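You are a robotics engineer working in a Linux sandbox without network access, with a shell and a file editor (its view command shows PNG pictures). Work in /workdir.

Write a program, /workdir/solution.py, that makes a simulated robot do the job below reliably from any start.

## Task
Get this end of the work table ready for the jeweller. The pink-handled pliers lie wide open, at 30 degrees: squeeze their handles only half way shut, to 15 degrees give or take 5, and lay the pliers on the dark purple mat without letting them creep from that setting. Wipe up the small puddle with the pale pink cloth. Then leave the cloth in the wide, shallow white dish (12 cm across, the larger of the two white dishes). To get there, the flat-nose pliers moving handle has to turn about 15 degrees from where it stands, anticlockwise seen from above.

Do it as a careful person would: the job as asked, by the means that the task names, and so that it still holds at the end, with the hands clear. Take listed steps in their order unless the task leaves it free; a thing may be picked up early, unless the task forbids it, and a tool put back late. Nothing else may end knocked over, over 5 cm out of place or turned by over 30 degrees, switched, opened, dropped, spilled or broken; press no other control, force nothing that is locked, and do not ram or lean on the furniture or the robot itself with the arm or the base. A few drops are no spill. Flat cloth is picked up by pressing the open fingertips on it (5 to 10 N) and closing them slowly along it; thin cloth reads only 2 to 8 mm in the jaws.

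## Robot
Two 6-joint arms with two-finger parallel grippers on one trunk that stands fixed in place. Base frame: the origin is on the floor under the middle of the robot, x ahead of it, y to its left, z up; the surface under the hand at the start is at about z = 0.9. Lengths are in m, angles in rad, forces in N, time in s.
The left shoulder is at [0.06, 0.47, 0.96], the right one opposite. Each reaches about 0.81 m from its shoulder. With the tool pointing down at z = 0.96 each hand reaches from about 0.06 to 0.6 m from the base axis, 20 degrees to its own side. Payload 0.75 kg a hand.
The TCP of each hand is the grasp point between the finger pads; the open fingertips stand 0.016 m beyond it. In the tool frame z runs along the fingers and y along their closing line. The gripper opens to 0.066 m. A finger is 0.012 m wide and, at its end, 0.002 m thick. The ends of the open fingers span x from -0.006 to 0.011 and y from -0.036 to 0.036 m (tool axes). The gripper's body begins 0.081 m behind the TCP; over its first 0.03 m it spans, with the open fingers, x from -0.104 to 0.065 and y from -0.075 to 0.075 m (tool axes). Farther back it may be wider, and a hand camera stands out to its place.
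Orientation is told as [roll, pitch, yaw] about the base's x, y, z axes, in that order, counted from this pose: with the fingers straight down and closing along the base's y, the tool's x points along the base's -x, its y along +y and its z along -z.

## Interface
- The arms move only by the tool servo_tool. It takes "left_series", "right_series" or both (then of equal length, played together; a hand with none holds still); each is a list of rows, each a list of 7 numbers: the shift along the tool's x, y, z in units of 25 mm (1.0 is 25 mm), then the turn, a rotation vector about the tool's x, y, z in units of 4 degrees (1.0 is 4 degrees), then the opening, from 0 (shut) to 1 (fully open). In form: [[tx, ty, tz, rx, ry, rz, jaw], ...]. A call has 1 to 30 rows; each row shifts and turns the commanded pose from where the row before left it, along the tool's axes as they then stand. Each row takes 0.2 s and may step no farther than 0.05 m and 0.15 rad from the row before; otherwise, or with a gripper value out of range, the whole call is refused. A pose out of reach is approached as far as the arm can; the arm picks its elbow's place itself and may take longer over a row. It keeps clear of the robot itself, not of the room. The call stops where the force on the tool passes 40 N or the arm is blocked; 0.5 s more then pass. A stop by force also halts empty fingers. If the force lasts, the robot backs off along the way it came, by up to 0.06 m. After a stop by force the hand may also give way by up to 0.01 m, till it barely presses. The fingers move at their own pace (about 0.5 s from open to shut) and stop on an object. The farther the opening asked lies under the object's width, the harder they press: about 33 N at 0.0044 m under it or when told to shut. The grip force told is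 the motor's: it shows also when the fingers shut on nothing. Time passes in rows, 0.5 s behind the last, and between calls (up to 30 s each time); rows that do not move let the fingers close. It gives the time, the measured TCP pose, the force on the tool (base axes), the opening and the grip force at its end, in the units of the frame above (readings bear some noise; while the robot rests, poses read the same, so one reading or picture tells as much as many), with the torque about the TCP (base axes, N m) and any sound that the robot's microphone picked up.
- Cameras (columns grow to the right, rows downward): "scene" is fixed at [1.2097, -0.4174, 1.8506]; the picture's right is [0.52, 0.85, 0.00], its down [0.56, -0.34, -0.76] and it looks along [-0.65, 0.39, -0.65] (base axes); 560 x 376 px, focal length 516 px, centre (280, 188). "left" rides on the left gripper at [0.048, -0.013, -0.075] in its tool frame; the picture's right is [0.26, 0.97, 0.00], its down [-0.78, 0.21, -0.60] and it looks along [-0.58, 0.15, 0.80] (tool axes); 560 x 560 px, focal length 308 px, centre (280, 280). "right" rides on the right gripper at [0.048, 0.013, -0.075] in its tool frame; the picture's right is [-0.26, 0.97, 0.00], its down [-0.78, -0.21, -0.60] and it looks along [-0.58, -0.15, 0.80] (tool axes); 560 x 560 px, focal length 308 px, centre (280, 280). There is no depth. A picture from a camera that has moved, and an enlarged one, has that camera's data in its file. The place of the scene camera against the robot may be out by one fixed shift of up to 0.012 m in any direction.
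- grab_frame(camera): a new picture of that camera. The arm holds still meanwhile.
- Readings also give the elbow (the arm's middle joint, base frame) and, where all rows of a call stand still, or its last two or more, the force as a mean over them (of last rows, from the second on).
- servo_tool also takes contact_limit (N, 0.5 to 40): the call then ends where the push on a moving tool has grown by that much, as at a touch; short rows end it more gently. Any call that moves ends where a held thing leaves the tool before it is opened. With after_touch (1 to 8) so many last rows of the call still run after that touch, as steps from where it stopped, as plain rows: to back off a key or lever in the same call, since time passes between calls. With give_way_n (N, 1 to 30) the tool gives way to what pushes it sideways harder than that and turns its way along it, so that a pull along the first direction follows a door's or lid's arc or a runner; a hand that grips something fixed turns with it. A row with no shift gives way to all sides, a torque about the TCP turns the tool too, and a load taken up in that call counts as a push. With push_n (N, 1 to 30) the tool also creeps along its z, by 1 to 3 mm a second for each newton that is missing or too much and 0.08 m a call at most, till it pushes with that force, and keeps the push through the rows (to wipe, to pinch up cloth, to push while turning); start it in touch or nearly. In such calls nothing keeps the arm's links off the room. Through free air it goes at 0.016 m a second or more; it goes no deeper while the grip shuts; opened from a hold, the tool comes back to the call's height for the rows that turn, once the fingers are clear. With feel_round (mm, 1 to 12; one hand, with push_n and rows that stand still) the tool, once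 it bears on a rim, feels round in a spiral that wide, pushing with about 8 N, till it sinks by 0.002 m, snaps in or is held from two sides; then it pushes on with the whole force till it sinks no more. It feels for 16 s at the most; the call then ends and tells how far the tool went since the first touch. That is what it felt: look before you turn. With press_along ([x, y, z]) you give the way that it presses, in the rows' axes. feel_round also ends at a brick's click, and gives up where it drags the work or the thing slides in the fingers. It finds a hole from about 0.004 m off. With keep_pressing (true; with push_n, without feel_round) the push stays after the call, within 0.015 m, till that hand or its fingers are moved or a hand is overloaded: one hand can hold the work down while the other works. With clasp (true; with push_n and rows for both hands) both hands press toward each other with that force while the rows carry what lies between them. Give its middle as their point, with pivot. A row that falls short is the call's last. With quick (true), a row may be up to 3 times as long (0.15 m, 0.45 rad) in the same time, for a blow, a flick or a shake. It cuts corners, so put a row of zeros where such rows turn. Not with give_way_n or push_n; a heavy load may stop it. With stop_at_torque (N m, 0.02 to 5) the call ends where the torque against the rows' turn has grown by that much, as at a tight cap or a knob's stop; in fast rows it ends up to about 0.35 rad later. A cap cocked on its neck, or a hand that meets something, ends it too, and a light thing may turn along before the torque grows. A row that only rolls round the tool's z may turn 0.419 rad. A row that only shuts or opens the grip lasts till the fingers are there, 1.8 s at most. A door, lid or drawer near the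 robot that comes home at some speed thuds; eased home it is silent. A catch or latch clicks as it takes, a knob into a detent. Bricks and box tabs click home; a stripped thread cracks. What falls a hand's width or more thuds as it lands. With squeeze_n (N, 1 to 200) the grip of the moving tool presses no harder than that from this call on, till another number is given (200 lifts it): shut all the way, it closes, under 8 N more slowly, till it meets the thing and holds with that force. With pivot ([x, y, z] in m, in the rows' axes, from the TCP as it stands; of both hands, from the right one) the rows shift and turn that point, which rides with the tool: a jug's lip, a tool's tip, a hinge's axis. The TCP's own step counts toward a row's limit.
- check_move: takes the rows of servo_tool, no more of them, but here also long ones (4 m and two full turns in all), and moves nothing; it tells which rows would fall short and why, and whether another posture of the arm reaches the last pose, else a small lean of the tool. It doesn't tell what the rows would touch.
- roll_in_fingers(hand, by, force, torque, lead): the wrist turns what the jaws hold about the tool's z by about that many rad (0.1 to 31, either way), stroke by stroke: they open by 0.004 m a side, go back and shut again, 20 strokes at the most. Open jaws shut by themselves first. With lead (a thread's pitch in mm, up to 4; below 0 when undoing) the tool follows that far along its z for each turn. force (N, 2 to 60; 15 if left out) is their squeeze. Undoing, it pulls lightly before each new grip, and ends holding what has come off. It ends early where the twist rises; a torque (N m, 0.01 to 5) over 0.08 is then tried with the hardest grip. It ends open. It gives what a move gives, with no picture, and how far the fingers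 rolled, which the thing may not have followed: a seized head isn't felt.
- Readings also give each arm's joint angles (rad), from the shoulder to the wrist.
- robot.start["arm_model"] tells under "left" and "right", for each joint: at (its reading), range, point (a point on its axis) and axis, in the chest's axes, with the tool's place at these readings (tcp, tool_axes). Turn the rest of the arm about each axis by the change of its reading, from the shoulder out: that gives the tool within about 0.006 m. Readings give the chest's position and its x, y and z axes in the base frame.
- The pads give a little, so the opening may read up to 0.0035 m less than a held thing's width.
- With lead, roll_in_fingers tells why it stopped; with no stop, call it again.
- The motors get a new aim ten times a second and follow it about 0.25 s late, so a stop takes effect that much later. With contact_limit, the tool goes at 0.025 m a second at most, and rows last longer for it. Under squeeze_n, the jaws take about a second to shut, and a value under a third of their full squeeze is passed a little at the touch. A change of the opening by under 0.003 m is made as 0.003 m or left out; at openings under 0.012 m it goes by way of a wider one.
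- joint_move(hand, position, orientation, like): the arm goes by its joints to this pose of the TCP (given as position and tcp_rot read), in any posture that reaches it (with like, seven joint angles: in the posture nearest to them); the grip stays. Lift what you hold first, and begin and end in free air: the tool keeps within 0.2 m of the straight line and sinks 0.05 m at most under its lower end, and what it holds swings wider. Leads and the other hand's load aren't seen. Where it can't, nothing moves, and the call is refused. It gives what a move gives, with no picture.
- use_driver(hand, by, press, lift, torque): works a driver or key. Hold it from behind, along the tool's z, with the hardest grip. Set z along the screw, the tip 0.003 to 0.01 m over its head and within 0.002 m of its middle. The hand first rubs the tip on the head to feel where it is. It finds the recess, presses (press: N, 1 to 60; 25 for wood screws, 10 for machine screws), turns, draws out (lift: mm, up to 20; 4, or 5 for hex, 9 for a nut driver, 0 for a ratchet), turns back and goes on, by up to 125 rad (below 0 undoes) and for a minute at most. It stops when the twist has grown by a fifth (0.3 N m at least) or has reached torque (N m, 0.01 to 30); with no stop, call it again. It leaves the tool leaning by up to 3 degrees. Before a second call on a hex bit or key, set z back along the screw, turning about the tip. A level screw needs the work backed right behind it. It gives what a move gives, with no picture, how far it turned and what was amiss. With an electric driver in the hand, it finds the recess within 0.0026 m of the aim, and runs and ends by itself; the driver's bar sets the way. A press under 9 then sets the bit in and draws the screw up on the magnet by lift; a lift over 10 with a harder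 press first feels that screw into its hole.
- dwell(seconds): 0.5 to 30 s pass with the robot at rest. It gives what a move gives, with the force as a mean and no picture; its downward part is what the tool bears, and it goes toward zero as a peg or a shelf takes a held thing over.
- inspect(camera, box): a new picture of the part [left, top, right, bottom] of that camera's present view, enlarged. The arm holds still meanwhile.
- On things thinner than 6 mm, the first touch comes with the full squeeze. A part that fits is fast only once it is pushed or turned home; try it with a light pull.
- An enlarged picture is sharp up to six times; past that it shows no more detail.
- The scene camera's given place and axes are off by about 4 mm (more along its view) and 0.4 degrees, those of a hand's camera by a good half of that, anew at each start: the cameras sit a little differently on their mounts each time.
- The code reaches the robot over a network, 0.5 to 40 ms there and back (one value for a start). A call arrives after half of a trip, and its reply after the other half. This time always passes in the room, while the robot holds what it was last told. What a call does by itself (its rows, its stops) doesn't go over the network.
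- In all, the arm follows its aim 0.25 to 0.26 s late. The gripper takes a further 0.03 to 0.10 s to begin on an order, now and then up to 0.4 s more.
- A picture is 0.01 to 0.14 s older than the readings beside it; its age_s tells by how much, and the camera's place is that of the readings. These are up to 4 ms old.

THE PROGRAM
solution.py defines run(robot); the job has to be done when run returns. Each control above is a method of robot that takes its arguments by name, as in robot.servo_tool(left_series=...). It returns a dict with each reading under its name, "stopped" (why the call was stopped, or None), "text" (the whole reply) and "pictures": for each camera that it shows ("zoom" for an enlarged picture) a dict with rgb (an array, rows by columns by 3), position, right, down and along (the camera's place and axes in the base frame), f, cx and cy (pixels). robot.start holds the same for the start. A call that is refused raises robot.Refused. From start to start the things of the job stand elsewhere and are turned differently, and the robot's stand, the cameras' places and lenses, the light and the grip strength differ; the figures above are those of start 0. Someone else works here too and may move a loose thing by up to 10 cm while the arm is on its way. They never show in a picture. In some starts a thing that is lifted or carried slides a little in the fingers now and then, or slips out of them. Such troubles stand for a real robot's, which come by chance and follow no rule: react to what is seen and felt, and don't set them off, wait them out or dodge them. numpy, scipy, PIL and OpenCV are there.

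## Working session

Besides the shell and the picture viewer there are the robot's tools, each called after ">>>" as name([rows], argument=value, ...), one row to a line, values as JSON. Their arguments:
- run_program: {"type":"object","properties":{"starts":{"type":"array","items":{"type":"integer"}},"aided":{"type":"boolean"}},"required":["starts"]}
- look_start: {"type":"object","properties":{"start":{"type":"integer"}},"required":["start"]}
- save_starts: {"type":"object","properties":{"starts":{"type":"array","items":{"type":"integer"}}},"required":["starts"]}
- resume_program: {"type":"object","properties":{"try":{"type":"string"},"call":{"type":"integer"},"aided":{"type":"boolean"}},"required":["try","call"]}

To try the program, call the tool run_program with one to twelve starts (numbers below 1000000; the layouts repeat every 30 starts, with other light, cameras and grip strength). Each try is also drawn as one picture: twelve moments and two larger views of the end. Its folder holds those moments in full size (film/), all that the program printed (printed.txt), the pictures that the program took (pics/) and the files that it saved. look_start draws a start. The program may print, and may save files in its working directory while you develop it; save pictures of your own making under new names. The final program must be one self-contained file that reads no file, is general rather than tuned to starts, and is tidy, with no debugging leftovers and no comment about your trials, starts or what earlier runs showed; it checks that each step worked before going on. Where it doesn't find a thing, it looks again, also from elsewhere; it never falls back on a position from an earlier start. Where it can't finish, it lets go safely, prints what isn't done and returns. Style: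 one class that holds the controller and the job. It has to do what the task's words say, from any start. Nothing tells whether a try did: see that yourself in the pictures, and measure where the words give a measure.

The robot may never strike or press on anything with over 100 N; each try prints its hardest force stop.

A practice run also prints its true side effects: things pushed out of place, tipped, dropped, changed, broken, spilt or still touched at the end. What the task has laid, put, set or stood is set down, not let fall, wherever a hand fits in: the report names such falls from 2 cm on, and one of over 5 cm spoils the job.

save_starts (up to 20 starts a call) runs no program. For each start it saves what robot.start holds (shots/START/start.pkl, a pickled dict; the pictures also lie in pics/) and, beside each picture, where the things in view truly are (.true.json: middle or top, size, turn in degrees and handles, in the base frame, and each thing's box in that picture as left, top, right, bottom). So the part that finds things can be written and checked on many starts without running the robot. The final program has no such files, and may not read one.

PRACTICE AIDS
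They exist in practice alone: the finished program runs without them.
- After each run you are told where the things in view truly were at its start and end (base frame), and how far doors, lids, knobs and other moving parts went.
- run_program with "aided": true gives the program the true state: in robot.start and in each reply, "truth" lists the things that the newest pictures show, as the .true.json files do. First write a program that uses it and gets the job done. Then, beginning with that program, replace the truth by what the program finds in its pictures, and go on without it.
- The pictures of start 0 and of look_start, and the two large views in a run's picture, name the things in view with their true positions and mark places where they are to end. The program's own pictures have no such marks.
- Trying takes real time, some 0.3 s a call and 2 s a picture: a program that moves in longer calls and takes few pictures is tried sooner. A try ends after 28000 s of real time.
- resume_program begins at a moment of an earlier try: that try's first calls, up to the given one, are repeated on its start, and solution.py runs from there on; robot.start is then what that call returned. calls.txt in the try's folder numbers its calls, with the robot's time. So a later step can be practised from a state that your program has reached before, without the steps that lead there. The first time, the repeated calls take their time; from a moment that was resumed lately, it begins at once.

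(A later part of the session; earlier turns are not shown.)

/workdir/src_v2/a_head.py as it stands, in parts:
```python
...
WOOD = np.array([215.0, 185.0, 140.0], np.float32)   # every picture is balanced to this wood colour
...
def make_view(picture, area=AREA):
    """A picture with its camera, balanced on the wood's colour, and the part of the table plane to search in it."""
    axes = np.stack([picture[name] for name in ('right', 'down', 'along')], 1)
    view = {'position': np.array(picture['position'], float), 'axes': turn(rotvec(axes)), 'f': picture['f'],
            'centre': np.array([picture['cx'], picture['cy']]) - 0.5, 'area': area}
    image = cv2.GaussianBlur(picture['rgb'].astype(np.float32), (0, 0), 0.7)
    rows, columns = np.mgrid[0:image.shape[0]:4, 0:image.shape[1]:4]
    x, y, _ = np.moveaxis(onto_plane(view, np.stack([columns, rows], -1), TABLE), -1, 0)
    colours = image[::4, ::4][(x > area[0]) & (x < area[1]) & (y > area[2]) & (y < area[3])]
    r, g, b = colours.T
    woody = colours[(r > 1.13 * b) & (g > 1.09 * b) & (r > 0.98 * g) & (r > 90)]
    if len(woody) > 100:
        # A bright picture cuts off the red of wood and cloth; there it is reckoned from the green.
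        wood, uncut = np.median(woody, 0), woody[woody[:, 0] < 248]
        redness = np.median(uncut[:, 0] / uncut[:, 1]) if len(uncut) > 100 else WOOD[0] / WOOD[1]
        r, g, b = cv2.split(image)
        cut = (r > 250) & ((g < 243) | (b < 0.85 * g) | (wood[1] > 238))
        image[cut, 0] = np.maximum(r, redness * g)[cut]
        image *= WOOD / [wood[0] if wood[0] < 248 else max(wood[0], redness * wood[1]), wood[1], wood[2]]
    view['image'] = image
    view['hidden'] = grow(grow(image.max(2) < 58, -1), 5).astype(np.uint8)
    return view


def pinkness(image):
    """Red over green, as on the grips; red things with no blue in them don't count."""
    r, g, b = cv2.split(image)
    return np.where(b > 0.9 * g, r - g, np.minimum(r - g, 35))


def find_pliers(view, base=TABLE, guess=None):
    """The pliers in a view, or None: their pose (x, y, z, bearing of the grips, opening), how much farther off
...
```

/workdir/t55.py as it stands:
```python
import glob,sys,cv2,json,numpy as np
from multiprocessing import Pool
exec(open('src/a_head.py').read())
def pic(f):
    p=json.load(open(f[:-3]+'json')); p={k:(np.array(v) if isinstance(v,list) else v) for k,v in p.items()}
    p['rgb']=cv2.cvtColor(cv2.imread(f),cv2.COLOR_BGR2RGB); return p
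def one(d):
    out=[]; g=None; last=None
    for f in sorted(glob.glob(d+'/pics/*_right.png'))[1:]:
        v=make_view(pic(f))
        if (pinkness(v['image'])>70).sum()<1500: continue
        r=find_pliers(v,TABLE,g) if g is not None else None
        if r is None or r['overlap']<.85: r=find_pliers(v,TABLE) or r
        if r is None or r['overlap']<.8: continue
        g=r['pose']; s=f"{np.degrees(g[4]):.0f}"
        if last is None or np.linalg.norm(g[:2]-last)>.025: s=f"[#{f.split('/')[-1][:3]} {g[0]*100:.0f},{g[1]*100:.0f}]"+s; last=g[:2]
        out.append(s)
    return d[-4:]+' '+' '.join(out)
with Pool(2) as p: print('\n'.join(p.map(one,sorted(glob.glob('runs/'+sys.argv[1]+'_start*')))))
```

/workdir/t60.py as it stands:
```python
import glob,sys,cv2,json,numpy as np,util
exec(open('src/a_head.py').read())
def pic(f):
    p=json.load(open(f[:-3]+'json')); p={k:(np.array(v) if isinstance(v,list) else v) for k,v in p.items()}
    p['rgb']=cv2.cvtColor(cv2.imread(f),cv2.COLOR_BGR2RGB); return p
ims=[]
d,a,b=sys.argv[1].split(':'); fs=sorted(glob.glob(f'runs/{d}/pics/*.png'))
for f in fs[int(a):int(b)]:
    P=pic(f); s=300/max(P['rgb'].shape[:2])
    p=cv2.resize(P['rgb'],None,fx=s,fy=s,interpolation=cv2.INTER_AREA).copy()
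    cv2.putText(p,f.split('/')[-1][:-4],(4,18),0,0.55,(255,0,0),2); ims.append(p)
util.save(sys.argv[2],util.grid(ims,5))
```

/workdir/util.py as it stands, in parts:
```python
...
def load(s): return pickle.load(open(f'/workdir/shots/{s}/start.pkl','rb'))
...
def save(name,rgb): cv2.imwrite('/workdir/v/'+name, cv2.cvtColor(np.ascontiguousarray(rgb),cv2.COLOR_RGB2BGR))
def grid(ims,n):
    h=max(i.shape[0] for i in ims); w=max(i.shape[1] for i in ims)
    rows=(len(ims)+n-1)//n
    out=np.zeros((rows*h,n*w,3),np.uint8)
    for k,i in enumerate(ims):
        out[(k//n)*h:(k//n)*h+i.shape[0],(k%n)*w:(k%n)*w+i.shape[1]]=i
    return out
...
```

View /workdir/v/a.png

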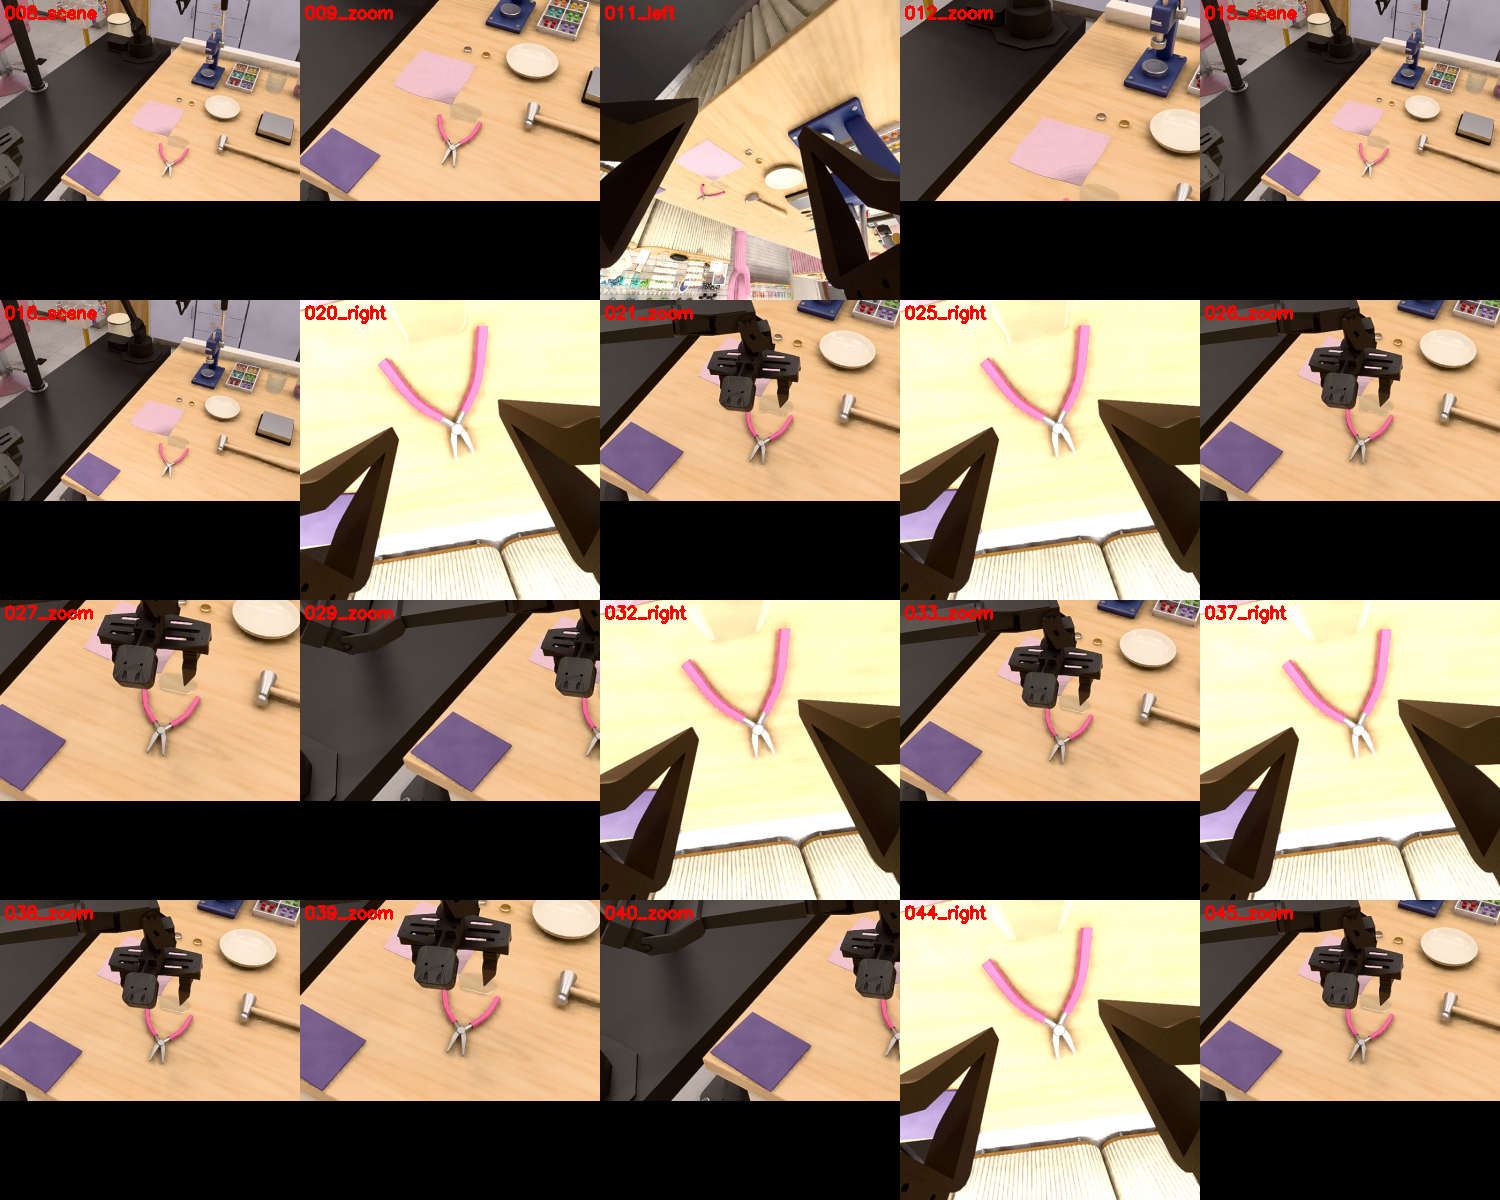

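```bash
cd /workdir && cat > t61.py <<'E'
import glob,sys,cv2,json,numpy as np,util
exec(open('src/a_head.py').read())
np.set_printoptions(precision=1,suppress=True,linewidth=200)
def pic(f):
    p=json.load(open(f[:-3]+'json')); p={k:(np.array(v) if isinstance(v,list) else v) for k,v in p.items()}
    p['rgb']=cv2.cvtColor(cv2.imread(f),cv2.COLOR_BGR2RGB); return p
ims=[]
for f in ['runs/045_start1053/pics/020_right.png','runs/045_start1053/pics/032_right.png','runs/044_start1049/pics/015_right.png']:
    P=pic(f); v=make_view(P); rgb=P['rgb'].astype(int)
    m=(rgb[...,0]-rgb[...,1]>50)&(rgb[...,2]>rgb[...,1])
    print(f,'wood',np.median(rgb[100:330,20:130].reshape(-1,3),0),'bal',np.median(v['image'][100:330,20:130].reshape(-1,3),0),'grip',np.percentile(rgb[m],[20,50,80],0).tolist(),'bal',np.median(v['image'][m],0),'pinkness',np.percentile(pinkness(v['image'])[m],[20,50,80]),find_pliers(v))
    ims+= [P['rgb'],np.clip(v['image'],0,255).astype(np.uint8),np.dstack([np.clip(pinkness(v['image'])*2,0,255).astype(np.uint8)]*3)]
util.save('a.png',util.grid(ims,3))
E
python3 t61.py; sed -i "s/sys.argv\[1\]+'_start\*/sys.argv[1]+'*/" t55.py; timeout 500 python3 t55.py 045_start1054; sed -n 403,490p solution.py
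```

```text
runs/045_start1053/pics/020_right.png wood [255. 255. 214.] bal [215.1 185.1 144.7] grip [[248.0, 127.0, 166.0], [255.0, 162.0, 219.0], [255.0, 170.0, 226.0]] bal [176.4 117.7 147.9] pinkness [52.8 58.6 74.4] None
runs/045_start1053/pics/032_right.png wood [255. 255. 204.] bal [215.2 185.2 143.8] grip [[247.0, 120.0, 158.0], [254.0, 153.0, 208.0], [255.0, 161.0, 215.0]] bal [184.3 110.9 146.1] pinkness [66.5 73.2 85.7] {'pose': array([ 0.5, -0.2,  0.9,  1.8,  0.5]), 'scale': np.float64(1.0174434201816462), 'overlap': 0.7699053287506104, 'shown': np.float64(1.0)}
runs/044_start1049/pics/015_right.png wood [223. 186. 145.] bal [219.1 187.9 140.7] grip [[185.0, 80.0, 117.0], [226.0, 104.0, 157.0], [237.0, 111.0, 166.0]] bal [220.8 104.7 151. ] pinkness [102.5 117.3 121.1] {'pose': array([ 0.5, -0.2,  0.9,  1.3,  0.5]), 'scale': np.float64(0.9896407673126407), 'overlap': 0.9396297931671143, 'shown': np.float64(1.0)}
1054 [#015 50,-24]30 [#018 54,-24]1 -0 -0 -0 -0 -0 -1 4 15 15 15 15 15 [#113 34,-27]15 15


def tints(image):
    """Red over green and blue over green, which shade leaves nearly alone."""
    r, g, b = cv2.split(image + 4)
    return r / g, b / g


def cloth_colour(image):
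    red, blue = tints(image)
    return (red > 1.07) & (red < 1.4) & (blue > 0.94) & (blue < 1.03 * red) & (image[..., 1] > 60)


def grip_or_mat_colour(image):
    red, blue = tints(image)
    return grow((pinkness(image) > 55) | (blue > 1.15) & (red > 1.0), 1)


def spread_out(view, mask, z, cell=0.002):
    """A mask of a view laid on the level plane at height z, cleared of specks; also its grid and what is seen."""
    grid = plane_grid(view['area'], cell, z)
    flat, seen = from_above(dict(view, image=cv2.merge([mask.astype(np.float32)] * 3)), grid)
    return grow(grow(flat[..., 0] > 0.5, -2), 2), grid, seen


def blurs_for(view, point):
    per_mm = view['f'] / np.linalg.norm(view['position'] - point) / 1000
    return [max(1.5, 5 * per_mm), max(0.8, 1.5 * per_mm)]


def find_mat(view, guess=None):
    """The mat as (x, y, z of its top, bearing of its long side), or None. With a guess, a part of it is enough."""
    red, blue = tints(view['image'])
    sure = (blue > 1.22) & (blue > 1.08 * red) & (red > 1.0)
    purple = np.clip((blue - 1.03) / 0.3 + 0.5, 0, 1) * grow(sure, 3)
    flat, grid, _ = spread_out(view, sure, TABLE + MAT[2])
    parts = blobs(grow(grow(flat, 6), -6))
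    share = parts[0].sum() * 0.002 ** 2 / (MAT[0] * MAT[1]) if parts else 0.0
    if not (0.6 if guess is None else 0.2) < share < 1.5:
        return None
    (x, y), _, angle = cv2.minAreaRect(grid[parts[0]][:, :2].astype(np.float32))
    if guess is None:
        starts = [[x, y, np.radians(angle + quarter)] for quarter in (0, 90)]
    else:
        starts = [guess[[0, 1, 3]]] + [[x, y, guess[3] + turned] for turned in (0, 0.6, -0.6)]
    blurs = blurs_for(view, [x, y, TABLE])
    steel = (purple < 0.5) & (red - blue < 0.1) & grow(sure, int(2 * blurs[0]))
    seen = (view['hidden'] == 0) & ~grow(pinkness(view['image']) > 60, 2) & ~steel
    slab = box(-MAT / 2, MAT / 2)
    best, mat = 0.75, None
    for state in np.array(starts):
        for sigmas in ([1.5 * blurs[0]], blurs):
            state, overlap = fit_outline(view, purple, seen,
                                         lambda s: [at_height(s, TABLE + MAT[2] / 2) + slab @ turn(s[2] * UP).T],
                                         state, np.array([0.012, 0.012, 0.15]), sigmas)
        fit = np.array([state[0], state[1], TABLE + MAT[2], state[2]])
        score = overlap * (inside_mat(fit, grid[parts[0]]) > -0.004).mean()
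        if score > best:
            best, mat = score + 0.02, fit
        if best > 0.95:
            break
    return mat


def find_cloth(view, base=TABLE):
    """The cloth in a view, or None: its middle, its outline on the table and what share of its edge shows."""
    mask, z = cloth_colour(view['image']), base
    for _ in range(2):
        flat, grid, seen = spread_out(view, mask, z)
        parts = blobs(grow(grow(flat, 6), -6))
        if not parts or parts[0].sum() * 0.002 ** 2 < 0.07 * CLOTH ** 2:
            return None
        hull = cv2.convexHull(grid[parts[0]][:, :2].astype(np.float32))
        moments = cv2.moments(hull)
        # The less table it covers, the higher it is heaped.
        z = base + 0.025 * np.clip(1.3 - 1.5 * moments['m00'] / CLOTH ** 2, 0, 1)
    edge = grow(parts[0], 3) & ~parts[0]
    return {'middle': np.array([moments['m10'] / moments['m00'], moments['m01'] / moments['m00'], base]),
            'outline': hull[:, 0], 'shown': seen[edge].mean(), 'height': 2 * (z - base)}


def cloth_overlap(view, cloth):
    """How well a view agrees with the outline that the cloth had in an earlier one."""
    flat, grid, seen = spread_out(dict(view, area=around(cloth['middle'], 0.14)), cloth_colour(view['image']),
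                                  cloth['middle'][2] + cloth['height'] / 2)
    seen &= (grid[..., 0] > view['area'][0] + MARGIN) & (grid[..., 1] > view['area'][2] + MARGIN)
    corners = np.round((cloth['outline'] - grid[0, 0, :2])[:, ::-1] / 0.002).astype(np.int32)
    expected = cv2.fillConvexPoly(np.zeros(flat.shape, np.uint8), corners, 1) > 0
```

View /workdir/v/a.png

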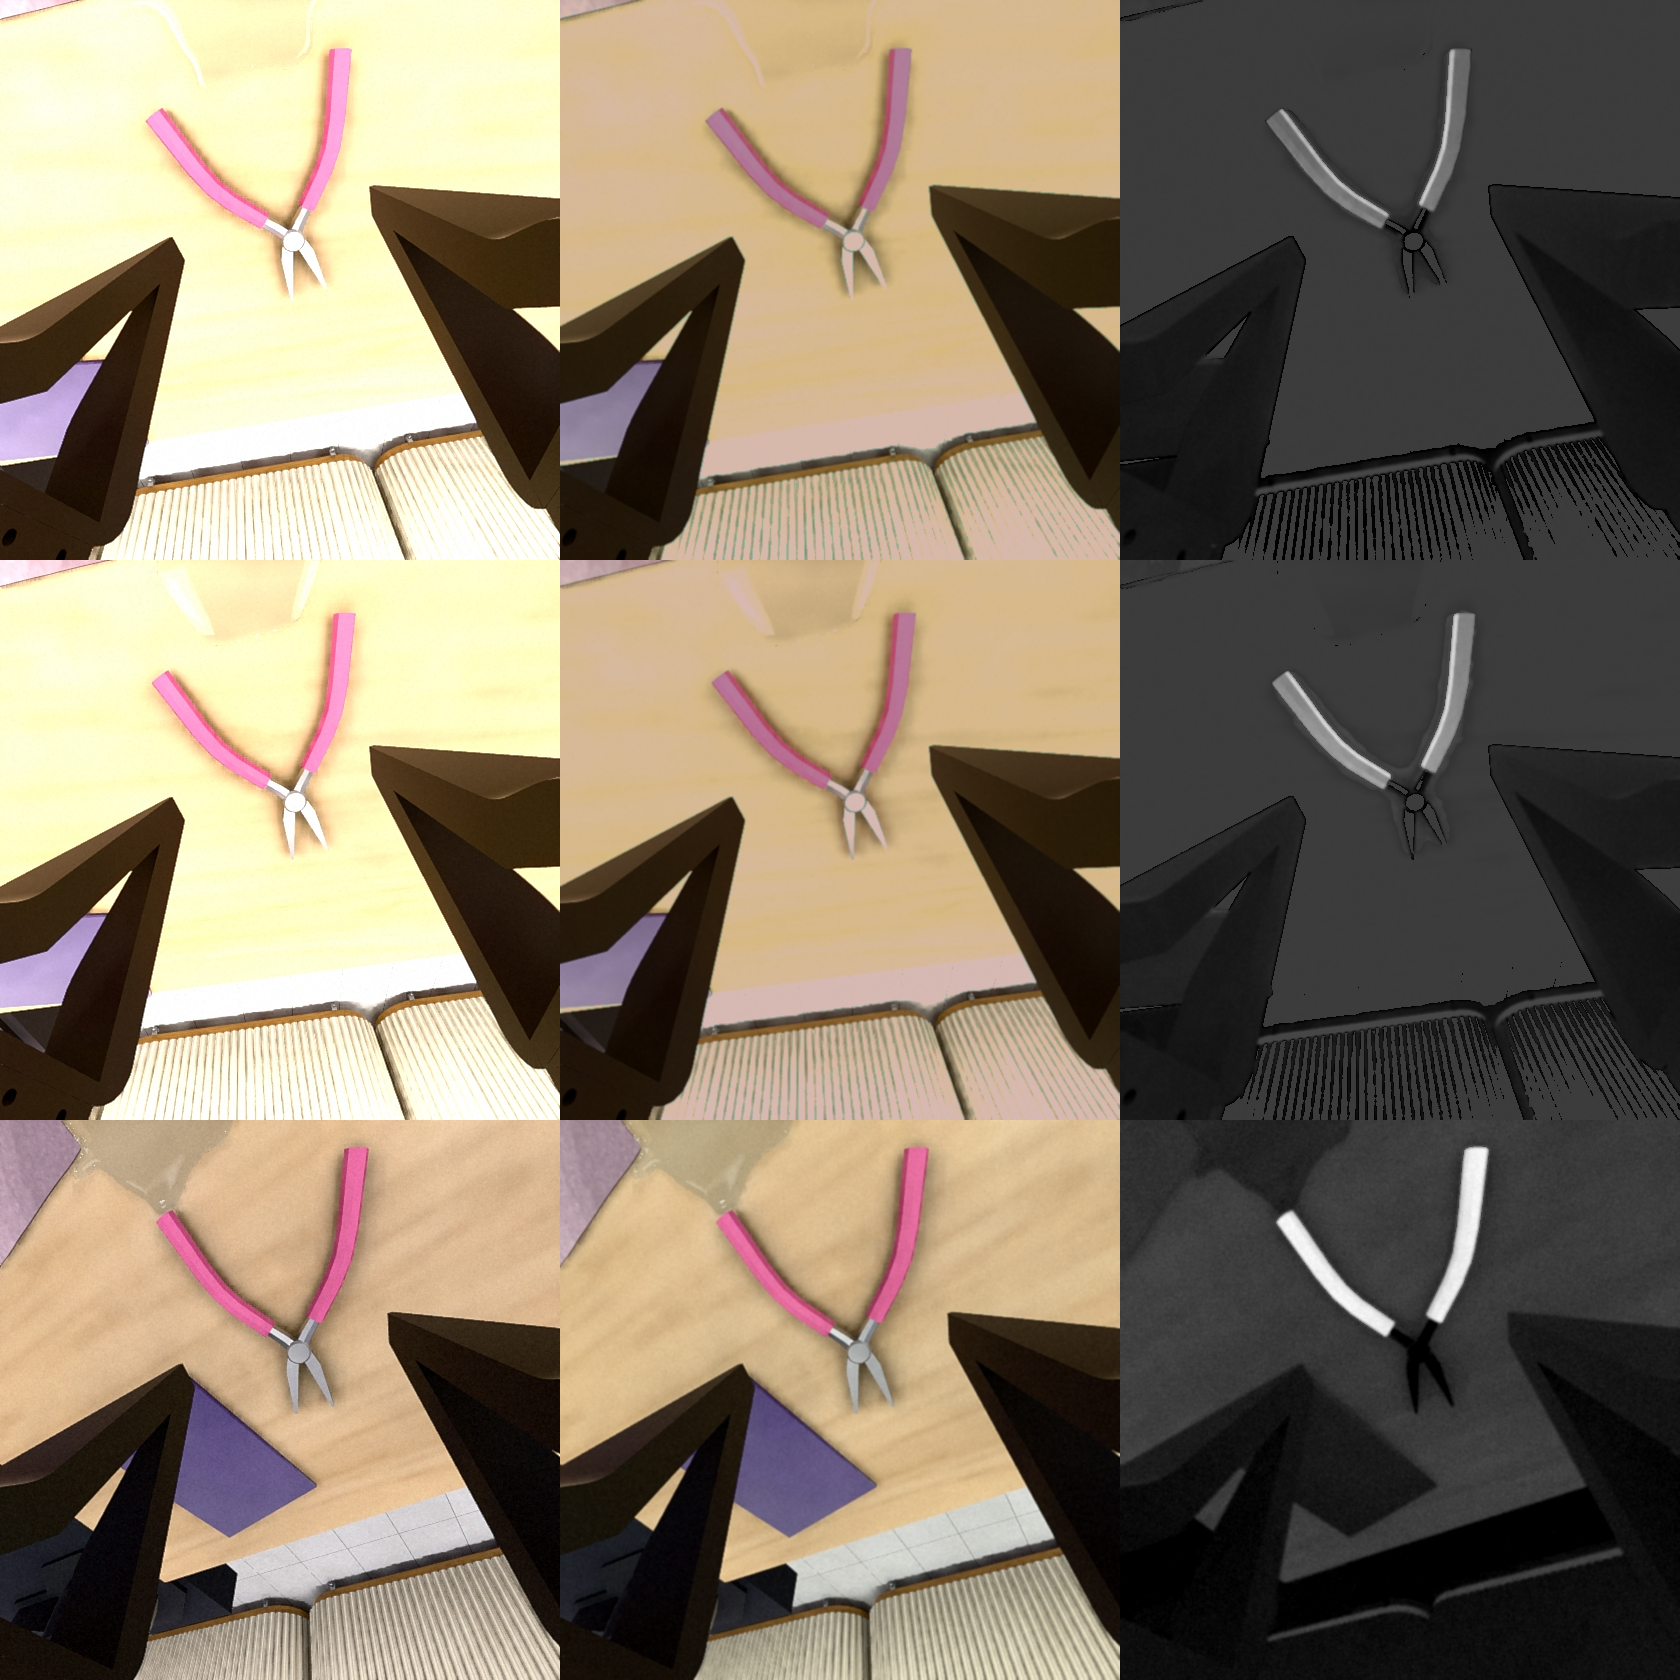

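```bash
cd /workdir && python3 t60.py 045_start1054:7:17 a.png; python3 - <<'E'
import json,glob,numpy as np
for f in sorted(glob.glob('runs/045_start1054/pics/*_right.json'))[1:5]:
    p=json.load(open(f)); print(f[-14:],np.round(p['position'],3))
E
cat > t62.py <<'E'
import glob,cv2,numpy as np
out=[]
for d in sorted(glob.glob('runs/0[2-4]*_start*')):
    for cam in ('right','left','zoom'):
        W=[]
        for f in sorted(glob.glob(f'{d}/pics/*_{cam}.png'))[1::3]:
            c=cv2.imread(f)[::6,::6,::-1].reshape(-1,3).astype(float); r,g,b=c.T
            w=c[(r>1.1*b)&(g>1.07*b)&(r>.98*g)&(r>90)]
            if len(w)>.2*len(c): W.append(np.median(w,0))
        if W: W=np.array(W); out.append((cam,d[5:],W[W[:,2].argmax()],W[W[:,1].argmin()]))
for cam in ('right','left','zoom'):
    o=[x for x in out if x[0]==cam]
    print(cam,len(o),'starts',len({x[1].split('start')[1] for x in o}))
    print(' brightest',[(x[1],x[2].astype(int).tolist()) for x in sorted(o,key=lambda x:-x[2][1]-x[2][2])[:7]])
    print(' darkest',[(x[1],x[3].astype(int).tolist()) for x in sorted(o,key=lambda x:x[3][1])[:4]])
E
python3 t62.py
```

```text
015_right.json [ 0.558 -0.204  1.07 ]
018_right.json [ 0.553 -0.205  1.034]
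023_right.json [ 0.628 -0.256  1.038]
027_right.json [ 0.631 -0.262  1.016]
right 140 starts 113
 brightest [('045_start1053', [255, 254, 219]), ('024_start8', [255, 252, 195]), ('043_start1039', [254, 245, 197]), ('033_start43', [242, 233, 200]), ('040_start1022', [254, 235, 195]), ('032_start42', [255, 240, 185]), ('039_start1021', [254, 235, 190])]
 darkest [('036_start62', [168, 136, 104]), ('029_start27', [163, 139, 106]), ('035_start2', [160, 141, 115]), ('044_start1046', [167, 142, 105])]
left 126 starts 112
 brightest [('024_start6', [255, 245, 179]), ('028_start6', [255, 243, 177]), ('028_start18', [255, 235, 181]), ('043_start1038', [254, 226, 185]), ('038_start1011', [254, 227, 183]), ('045_start1052', [253, 220, 171]), ('020_start2', [250, 215, 170])]
 darkest [('043_start1033', [162, 142, 110]), ('038_start1012', [165, 144, 112]), ('037_start1007', [173, 151, 119]), ('037_start1003', [185, 157, 119])]
zoom 141 starts 113
 brightest [('036_start62', [255, 232, 177]), ('038_start1010', [244, 221, 185]), ('029_start25', [245, 221, 183]), ('030_start9', [255, 225, 177]), ('037_start1009', [255, 223, 179]), ('024_start9', [254, 224, 176]), ('036_start55', [255, 225, 175])]
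 darkest [('029_start26', [170, 145, 113]), ('037_start1007', [171, 161, 143]), ('044_start1042', [194, 164, 119]), ('044_start1048', [197, 166, 127])]
```

View /workdir/v/a.png

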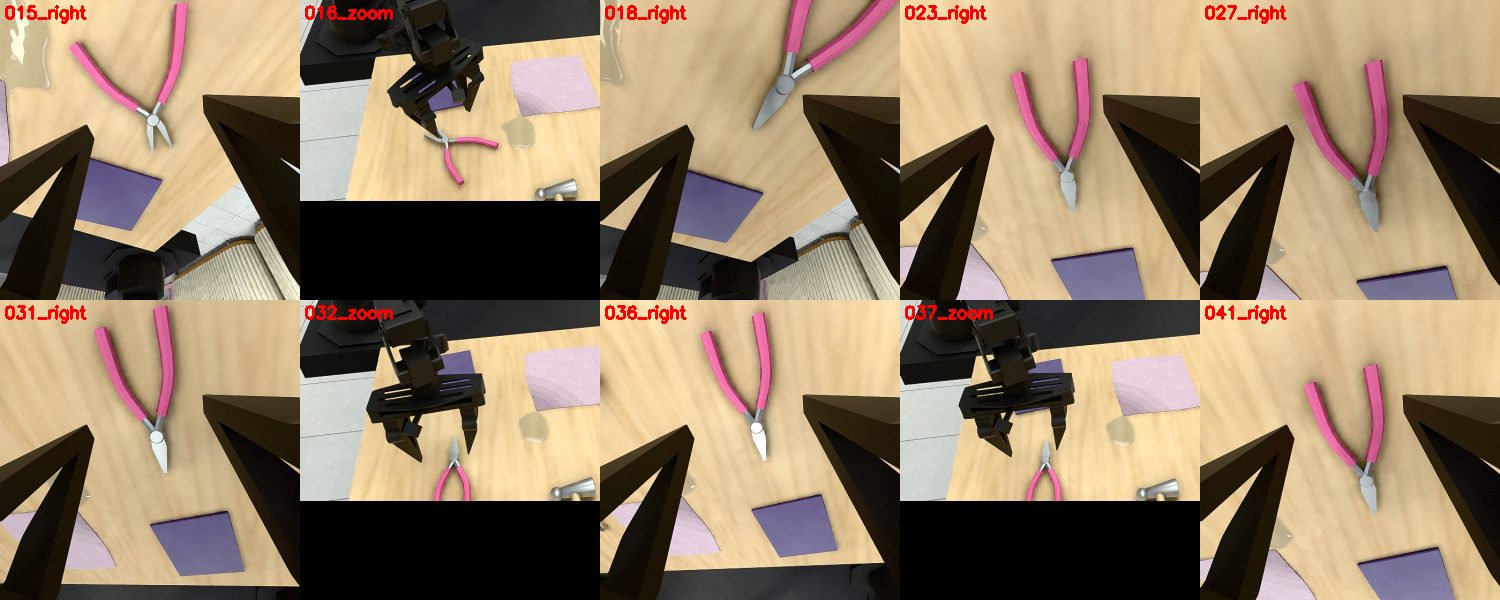

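```bash
cd /workdir && cat > t63.py <<'E'
import glob,cv2,numpy as np
np.set_printoptions(precision=2,suppress=True,linewidth=200)
for f in ['045_start1053/pics/020_right','045_start1053/pics/032_right','045_start1053/pics/044_right','043_start1039/pics/015_right','044_start1049/pics/015_right','044_start1046/pics/015_right','045_start1054/pics/015_right','045_start1054/pics/023_right']:
    c=cv2.GaussianBlur(cv2.imread(f'runs/{f}.png')[...,::-1].astype(np.float32),(0,0),.7)[:400:2,::2].reshape(-1,3); r,g,b=c.T
    w=c[(r>1.13*b)&(g>1.09*b)&(r>.98*g)&(r>90)]; ur=w[w[:,0]<248]; ug=w[w[:,1]<248]
    p=c[(r-g>60)&(b>1.15*g)]; pu=p[p[:,0]<248]
    print(f,'wood',np.median(w,0),len(w),'| r/g',np.median(ur[:,0]/ur[:,1]).round(2),len(ur),'g/b',np.median(ug[:,1]/ug[:,2]).round(2),len(ug),'| grip',np.median(p,0),'uncut',np.median(pu,0),len(pu)/len(p))
E
python3 t63.py; sed -n 126,165p solution.py; sed -n 536,603p solution.py
```

```text
045_start1053/pics/020_right wood [254.53 254.41 206.89] 41069 | r/g 1.34 3426 g/b 1.36 6050 | grip [254.21 161.92 219.41] uncut [245.36 114.68 154.7 ] 0.1289655172413793
045_start1053/pics/032_right wood [254.53 254.3  198.71] 42614 | r/g 1.31 3212 g/b 1.34 8179 | grip [254.1  152.3  208.15] uncut [243.44 109.04 145.68] 0.1494661921708185
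045_start1053/pics/044_right wood [254.54 254.42 205.12] 41925 | r/g 1.35 3442 g/b 1.36 6402 | grip [254.07 157.19 214.89] uncut [245.09 111.82 149.58] 0.13743093922651933
043_start1039/pics/015_right wood [254.28 244.39 196.41] 39365 | r/g 1.11 6806 g/b 1.24 26068 | grip [253.9  144.19 209.05] uncut [230.3  117.46 160.52] 0.2601880877742947
044_start1049/pics/015_right wood [219.68 184.18 144.94] 37680 | r/g 1.19 37680 g/b 1.27 37680 | grip [226.22 104.19 156.78] uncut [226.22 104.19 156.78] 1.0
044_start1046/pics/015_right wood [189.79 161.64 120.39] 36609 | r/g 1.17 36609 g/b 1.34 36609 | grip [190.54  87.59 126.52] uncut [190.54  87.59 126.52] 1.0
045_start1054/pics/015_right wood [233.17 205.28 158.39] 37109 | r/g 1.14 34786 g/b 1.29 36810 | grip [241.99 116.62 171.52] uncut [239.1  113.8  169.18] 0.773543821448013
045_start1054/pics/023_right wood [222.71 195.46 150.14] 41095 | r/g 1.14 40763 g/b 1.3 41095 | grip [211.27  97.12 147.15] uncut [211.27  97.12 147.15] 1.0


def from_above(view, grid, steepness=0.3):
    """The view resampled on a level grid, and where that is really seen (not hidden by the black robot)."""
    pixels, depth = project(view, grid)
    height, width = view['image'].shape[:2]
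    u, v = (np.clip(pixels[..., k], -9, 2000).astype(np.float32) for k in (0, 1))
    seen = (depth > 0.02) & (u > 1) & (u < width - 2) & (v > 1) & (v < height - 2)
    seen &= cv2.remap(view['hidden'], u, v, cv2.INTER_NEAREST) == 0
    seen &= unit(view['position'] - grid)[..., 2] > steepness
    return cv2.remap(view['image'], u, v, cv2.INTER_LINEAR) * seen[..., None], seen


def blur(values, sigma, mask=None):
    """Gaussian blur; with a mask, the mean of the masked values only."""
    values = values.astype(np.float32)
    if mask is None:
        return cv2.GaussianBlur(values, (0, 0), sigma)
    weight = mask.astype(np.float32)
    total = cv2.GaussianBlur(weight, (0, 0), sigma) + 1e-6
    if values.ndim == 3:
        weight, total = weight[..., None], total[..., None]
    return cv2.GaussianBlur(values * weight, (0, 0), sigma) / total


def grow(mask, cells):
    """Widen a mask by so many cells, or narrow it if the number is negative."""
    disc = cv2.getStructuringElement(cv2.MORPH_ELLIPSE, (2 * abs(cells) + 1,) * 2)
    return (cv2.dilate if cells > 0 else cv2.erode)(mask.astype(np.uint8), disc) > 0


def pattern(image, seen):
    """The fine pattern of a picture of the table, free of its brightness and contrast."""
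    r, g, b = cv2.split(np.log(image + 8))
    layers = cv2.merge([(r + g + b) / 3, 2 * (r - b), 2 * g - r - b])
    band = blur(layers, 1.5, seen) - blur(layers, 4.5, seen)
    strength = np.sqrt(blur((band ** 2).sum(2), 6, seen) + 0.006 ** 2)
    return band * (seen / strength)[..., None].astype(np.float32)


def dish_solid(x, y, scale=1.0):
    ring = np.array([heading(angle) for angle in np.arange(24) * np.pi / 12]) * DISH_RADIUS * scale
    return [x, y, TABLE] + np.vstack([ring + DISH_HEIGHT * UP, 0.65 * ring])


def find_dish(view, near=None):
    """The middle of the wide white dish's bottom, or None. The cloth may hide all but its rim."""
    red, blue = tints(view['image'])
    white = (red < 1.09) & (blue > 0.85) & (blue < 1.08) & (view['image'][..., 1] > 70)
    view = dict(view, hidden=view['hidden'] | grow(grow(cloth_colour(view['image']), -2), 6))
    flat, grid, seen = spread_out(view, white, TABLE + DISH_HEIGHT, 0.002)
    radii = np.hypot(*np.mgrid[-42:43, -42:43]) * 0.002 / DISH_RADIUS
    evidence = np.where(flat, 1.0, -1.0) * seen
    rim, outside = (cv2.filter2D(evidence, -1, ring / ring.sum(), borderType=cv2.BORDER_CONSTANT)
                    for ring in (abs(radii - 0.8) < 0.15, abs(radii - 1.22) < 0.12))
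    scores = (rim - outside) * (rim > 0.15) * (grid[..., 0] < REACH[0] + 0.03)
    if near is not None:
        scores *= np.linalg.norm((grid - near)[..., :2], axis=-1) < 0.125
    best, dish = 0.88, None
    for _ in range(3):
        spot = grid[np.unravel_index(scores.argmax(), scores.shape)]
        if scores.max() < 0.6:
            break
        scores *= np.linalg.norm(grid - spot, axis=-1) > 0.06
        state, overlap = fit_outline(view, white.astype(np.float32), view['hidden'] == 0, lambda s: [dish_solid(*s)],
                                     np.r_[spot[:2], 1.0], np.array([0.01, 0.01, 0.06]), blurs_for(view, spot))
        if overlap > best and abs(state[2] - 1) < 0.12 and np.linalg.norm(state[:2] - spot[:2]) < 0.015:
            best, dish = overlap, np.array([state[0], state[1], TABLE + 0.004])
    return dish


def cloth_in_dish(view, dish):
    """Whether the cloth shows in the dish, with hardly any of it hanging over the rim."""
    cloth = find_cloth(view, dish[2])
    if cloth is None or np.linalg.norm(cloth['middle'] - dish) > 0.035:
        return False
    solid = dish_solid(*dish[:2], 1.1)
    room = outline(view, [np.vstack([solid, solid[24:] + 0.06 * UP])], np.zeros(2), view['hidden'].shape) > 0.5
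    parts = [part for part in blobs(grow(grow(cloth_colour(view['image']), -1), 1)) if (part & room).any()]
    return bool(parts) and room[np.any(parts, axis=0)].mean() > 0.92


def find_press(view):
    """The foot of the ram of the blue press, the one tall thing near the work, which stands square; or None."""
    red, blue = tints(view['image'])
    cover = ((blue > 1.45 * red) & (red < 1.0) & (view['image'] @ [-1, 0, 1] > 22)).astype(np.float32)
    inner = np.vstack([box(*np.linspace(low, high, 7)[[k, -1 - k]]) for low, high in PRESS_BOXES for k in (1, 2)])
    spots = plane_grid(np.add(view['area'], [0.1, 0, 0.1, 0]), 0.008, TABLE).reshape(-1, 1, 3)
    pixels, depth = project(view, spots + inner)
    u, v = (np.clip(pixels[..., k], -9, 2000).astype(np.float32) for k in (0, 1))
    scores = (cv2.remap(blur(cover, 2), u, v, cv2.INTER_LINEAR) * (depth > 0.05)).mean(1)
    if scores.max() < 0.42:
        return None
    spot = spots[scores.argmax(), 0]
    state, overlap = fit_outline(view, cover, (cover > 0) | (view['hidden'] == 0) & (abs(red - blue) > 0.15),
                                 lambda s: [at_height(s, TABLE) + box(*limits) for limits in PRESS_BOXES],
                                 spot[:2], np.array([0.012, 0.012]), blurs_for(view, spot))
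    return at_height(state, TABLE) if overlap > 0.55 else None


def find_table(view):
    """The area to search, cut back to the table's near edge and its right end, with a margin for what overhangs."""
    red, blue = tints(view['image'])
    flat, grid, _ = spread_out(view, (red > 1.07) & (blue < 0.84), TABLE, 0.004)
    x, y, _ = grid[blobs(flat)[0]].T
    return x.min() - MARGIN, AREA[1], y.min() - MARGIN, AREA[3]
```

```bash
cd /workdir && cp solution.py solution_045.py && python3 - <<'E'
s=open('src/a_head.py').read()
old=s[s.index("        # A bright picture cuts off the red"):s.index("    view['image'] = image\n")]
new='''        # A bright picture cuts off the red. That of wood and cloth is then reckoned from the green,
        # that of the grips from the blue.
        wood, uncut = np.median(woody, 0), woody[woody[:, 0] < 248]
        redness = np.median(uncut[:, 0] / uncut[:, 1]) if len(uncut) > 100 else WOOD[0] / WOOD[1]
        r, g, b = cv2.split(image)
        cut = (r > 250) & ((g < 243) | (b < 0.85 * g) | (wood[1] > 238))
        grips = (r > 245) & (r > 1.25 * g) & (b > 1.15 * g)
        image[cut, 0] = np.maximum(r, redness * g)[cut]
        image *= WOOD / [wood[0] if wood[0] < 248 else max(wood[0], redness * wood[1]), wood[1], wood[2]]
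        image[grips, 0] = np.maximum(image[grips, 0], 1.45 * image[grips, 2])
'''
open('src/a_head.py','w').write(s.replace(old,new))
E
cat > t64.py <<'E'
# the pliers finder on real and on artificially overexposed pictures, old and new balancing
import glob,sys,cv2,json,numpy as np,util
from multiprocessing import Pool
OLD={}; exec(open('src_v2/a_head.py').read(),OLD); NEW={}; exec(open('src/a_head.py').read(),NEW)
def pic(f):
    p=json.load(open(f[:-3]+'json')); p={k:(np.array(v) if isinstance(v,list) else v) for k,v in p.items()}
    p['rgb']=cv2.cvtColor(cv2.imread(f),cv2.COLOR_BGR2RGB); return p
def woodblue(rgb):
    c=rgb[::4,::4].reshape(-1,3).astype(float); r,g,b=c.T; return np.median(c[(r>1.13*b)&(g>1.09*b)&(r>.98*g)&(r>90)],0)[2]
def show(r,ref):
    if r is None: return '   none      '
    return f"{np.degrees(r['pose'][4]-ref['pose'][4]):+4.1f} {np.linalg.norm(r['pose'][:2]-ref['pose'][:2])*1000:3.1f} {r['overlap']:.2f}"
def one(f):
    P=pic(f); ref=OLD['find_pliers'](OLD['make_view'](P))
    if '1053' in f:
        n=NEW['find_pliers'](NEW['make_view'](P)); return f[5:]+(' none' if n is None else f" new {np.degrees(n['pose'][4]):.1f} ov {n['overlap']:.2f} sc {n['scale']:.3f}")+(' old none' if ref is None else f" old {np.degrees(ref['pose'][4]):.1f} {ref['overlap']:.2f}")
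    if ref is None: return f[5:]+' no ref'
    s=f[14:18]+' '+f[-13:-10]+f" b{woodblue(P['rgb']):.0f} | "+show(NEW['find_pliers'](NEW['make_view'](P)),ref)
    for t in (195,212,228):
        Q=dict(P,rgb=np.clip(P['rgb']*(t/woodblue(P['rgb'])),0,255).astype(np.uint8))
        s+=' | '+show(OLD['find_pliers'](OLD['make_view'](Q)),ref)+' > '+show(NEW['find_pliers'](NEW['make_view'](Q)),ref)
    return s
fs=sorted(glob.glob('runs/045_start1053/pics/*_right.png'))[1:9]
for d in sorted(glob.glob('runs/044_start*'))+['runs/043_start1039']:
    a=sorted(glob.glob(d+'/pics/*_right.png'))[1:]; fs+=[a[0],a[12],a[-1]]
with Pool(2) as p: print('\n'.join(p.map(one,fs)))
E
timeout 570 python3 t64.py
```

```text
045_start1053/pics/020_right.png new 30.4 ov 0.95 sc 1.012 old none
045_start1053/pics/025_right.png new 30.4 ov 0.95 sc 1.011 old 31.0 0.68
045_start1053/pics/032_right.png new 30.2 ov 0.96 sc 1.009 old 30.3 0.77
045_start1053/pics/037_right.png new 30.5 ov 0.95 sc 1.013 old none
045_start1053/pics/044_right.png new 30.4 ov 0.95 sc 1.011 old 31.3 0.65
045_start1053/pics/049_right.png new 30.5 ov 0.94 sc 1.011 old none
045_start1053/pics/056_right.png new 30.9 ov 0.91 sc 1.014 old none
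045_start1053/pics/061_right.png new 30.4 ov 0.96 sc 1.008 old 30.2 0.82
1040 015 b134 | +0.0 0.0 0.94 | -0.1 0.1 0.95 > +0.1 0.1 0.94 | -0.2 0.1 0.95 > -0.1 0.1 0.94 | -0.3 0.2 0.90 > -0.1 0.1 0.94
1040 060 b124 | +0.0 0.0 0.96 | -0.2 0.2 0.96 > -0.1 0.1 0.96 | -0.3 0.3 0.92 > -0.1 0.1 0.96 | -0.4 0.2 0.79 > -0.0 0.0 0.95
044_start1040/pics/177_right.png no ref
1041 015 b145 | +0.0 0.0 0.94 | -0.2 0.2 0.92 > -0.1 0.1 0.93 | -0.4 0.3 0.88 > -0.1 0.0 0.93 | -0.4 0.3 0.72 > -0.1 0.1 0.93
1041 057 b143 | +0.0 0.0 0.96 | +0.0 0.1 0.86 > +0.1 0.1 0.95 | +1.3 1.0 0.64 > +0.7 0.4 0.95 |    none       > +1.2 0.5 0.93
1041 163 b138 | +0.0 0.0 0.94 | -0.1 0.3 0.93 > +0.2 0.4 0.93 | -0.1 0.1 0.88 > +0.2 0.4 0.93 | -0.2 1.4 0.65 > -0.0 0.2 0.93
1042 015 b156 | +0.2 0.2 0.93 |    none       > +0.5 0.5 0.91 |    none       > +0.7 0.6 0.90 |    none       > +0.9 0.7 0.88
1042 060 b155 | +0.3 0.3 0.93 |    none       > +0.9 0.6 0.90 |    none       > +0.9 0.6 0.91 |    none       > +2.6 1.3 0.66
1042 133 b167 | -0.2 0.2 0.92 | +0.1 0.2 0.79 > +0.0 0.1 0.91 | -0.1 0.4 0.62 > -0.3 0.4 0.89 |    none       > -0.5 0.6 0.89
1043 015 b157 | -0.1 0.1 0.95 | -0.2 0.1 0.89 > -0.1 0.0 0.94 | -0.0 0.2 0.71 > -0.0 0.1 0.94 |    none       > +0.0 0.2 0.94
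1043 058 b135 | +0.0 0.0 0.95 | +0.5 0.5 0.77 > +0.1 0.2 0.93 | +1.8 1.0 0.65 > +0.5 0.5 0.91 |    none       > +0.3 0.3 0.92
1043 209 b157 | +0.0 0.0 0.94 | -0.3 0.3 0.91 > -0.1 0.3 0.93 | -0.3 0.5 0.75 > -0.1 0.4 0.92 |    none       > +0.0 0.5 0.92
1044 015 b138 | +0.0 0.0 0.94 | -0.1 0.1 0.96 > -0.0 0.0 0.94 | -0.0 0.3 0.88 > -0.0 0.1 0.93 | +0.9 1.5 0.68 > +0.2 0.4 0.93
1044 060 b142 | +0.0 0.0 0.95 | -0.1 0.1 0.94 > -0.1 0.1 0.95 | -0.1 0.0 0.84 > -0.1 0.1 0.95 | +0.6 0.5 0.72 > +0.1 0.1 0.92
044_start1044/pics/211_right.png no ref
1045 015 b135 | +0.0 0.0 0.95 | +0.3 0.8 0.68 > -0.0 0.0 0.91 |    none       > +0.3 0.4 0.91 |    none       > +0.3 0.3 0.91
1045 058 b121 | +0.0 0.0 0.96 |    none       > +0.5 0.4 0.91 |    none       > +0.5 0.4 0.90 |    none       > +2.3 0.8 0.90
1045 221 b141 | +0.0 0.0 0.95 | -0.3 0.1 0.87 > +0.0 0.2 0.93 | -0.9 2.1 0.69 > -0.0 0.2 0.93 |    none       > +0.1 0.3 0.92
1046 015 b120 | +0.0 0.0 0.95 | -0.1 0.1 0.85 > +0.0 0.1 0.94 | +0.2 0.4 0.69 > +0.1 0.3 0.94 |    none       > +0.3 0.4 0.94
1046 054 b115 | +0.0 0.0 0.95 | +2.1 1.2 0.67 > +0.5 0.5 0.89 |    none       > +0.4 0.4 0.91 |    none       > +1.5 0.8 0.89
1046 142 b122 | +0.0 0.0 0.97 | -0.1 0.5 0.97 > -0.1 0.4 0.97 | -0.1 0.4 0.88 > -0.1 0.4 0.96 | -0.1 0.3 0.65 > -0.3 0.5 0.94
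1047 015 b155 | -0.0 0.0 0.95 | -0.2 0.1 0.93 > +0.0 0.1 0.94 | +0.2 0.5 0.79 > +0.1 0.3 0.95 |    none       > +0.3 0.4 0.94
1047 055 b141 | -0.0 0.0 0.96 | +0.7 0.5 0.81 > +0.2 0.2 0.92 | +0.5 0.4 0.66 > +0.2 0.1 0.92 |    none       > +0.2 0.2 0.92
044_start1047/pics/144_right.png no ref
1048 015 b145 | +0.0 0.0 0.95 | -0.2 0.2 0.89 > -0.0 0.1 0.94 | -0.2 0.2 0.72 > -0.1 0.1 0.94 |    none       > +0.0 0.2 0.94
1048 059 b137 | +0.0 0.0 0.95 | +0.3 0.1 0.76 > +0.1 0.2 0.92 | +1.2 0.7 0.64 > +0.4 0.3 0.90 |    none       > +0.2 0.2 0.93
044_start1048/pics/169_right.png no ref
1049 015 b145 | -0.1 0.1 0.94 | -0.1 0.0 0.86 > -0.1 0.0 0.93 | +0.6 0.9 0.66 > +0.3 0.4 0.93 |    none       > +0.3 0.4 0.93
1049 058 b137 | +0.0 0.0 0.94 | +0.5 0.5 0.78 > +0.3 0.4 0.91 | +0.8 0.5 0.64 > +0.2 0.3 0.90 |    none       > +0.3 0.3 0.91
044_start1049/pics/145_right.png no ref
1039 015 b195 | +0.1 0.1 0.94 | +0.0 0.0 0.93 > +0.1 0.1 0.94 | -0.2 0.2 0.87 > +0.0 0.1 0.94 | -0.1 0.1 0.74 > +0.1 0.2 0.93
1039 058 b196 | +0.3 0.2 0.94 | -0.0 0.0 0.79 > +0.2 0.1 0.95 | +2.5 1.5 0.64 > +0.5 0.3 0.93 |    none       > +0.3 0.1 0.94
1039 213 b199 | +0.1 0.3 0.93 | -0.1 0.2 0.93 > -0.1 0.1 0.93 | -0.1 0.1 0.91 > -0.0 0.0 0.93 | -0.1 0.0 0.78 > -0.1 0.2 0.92
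```

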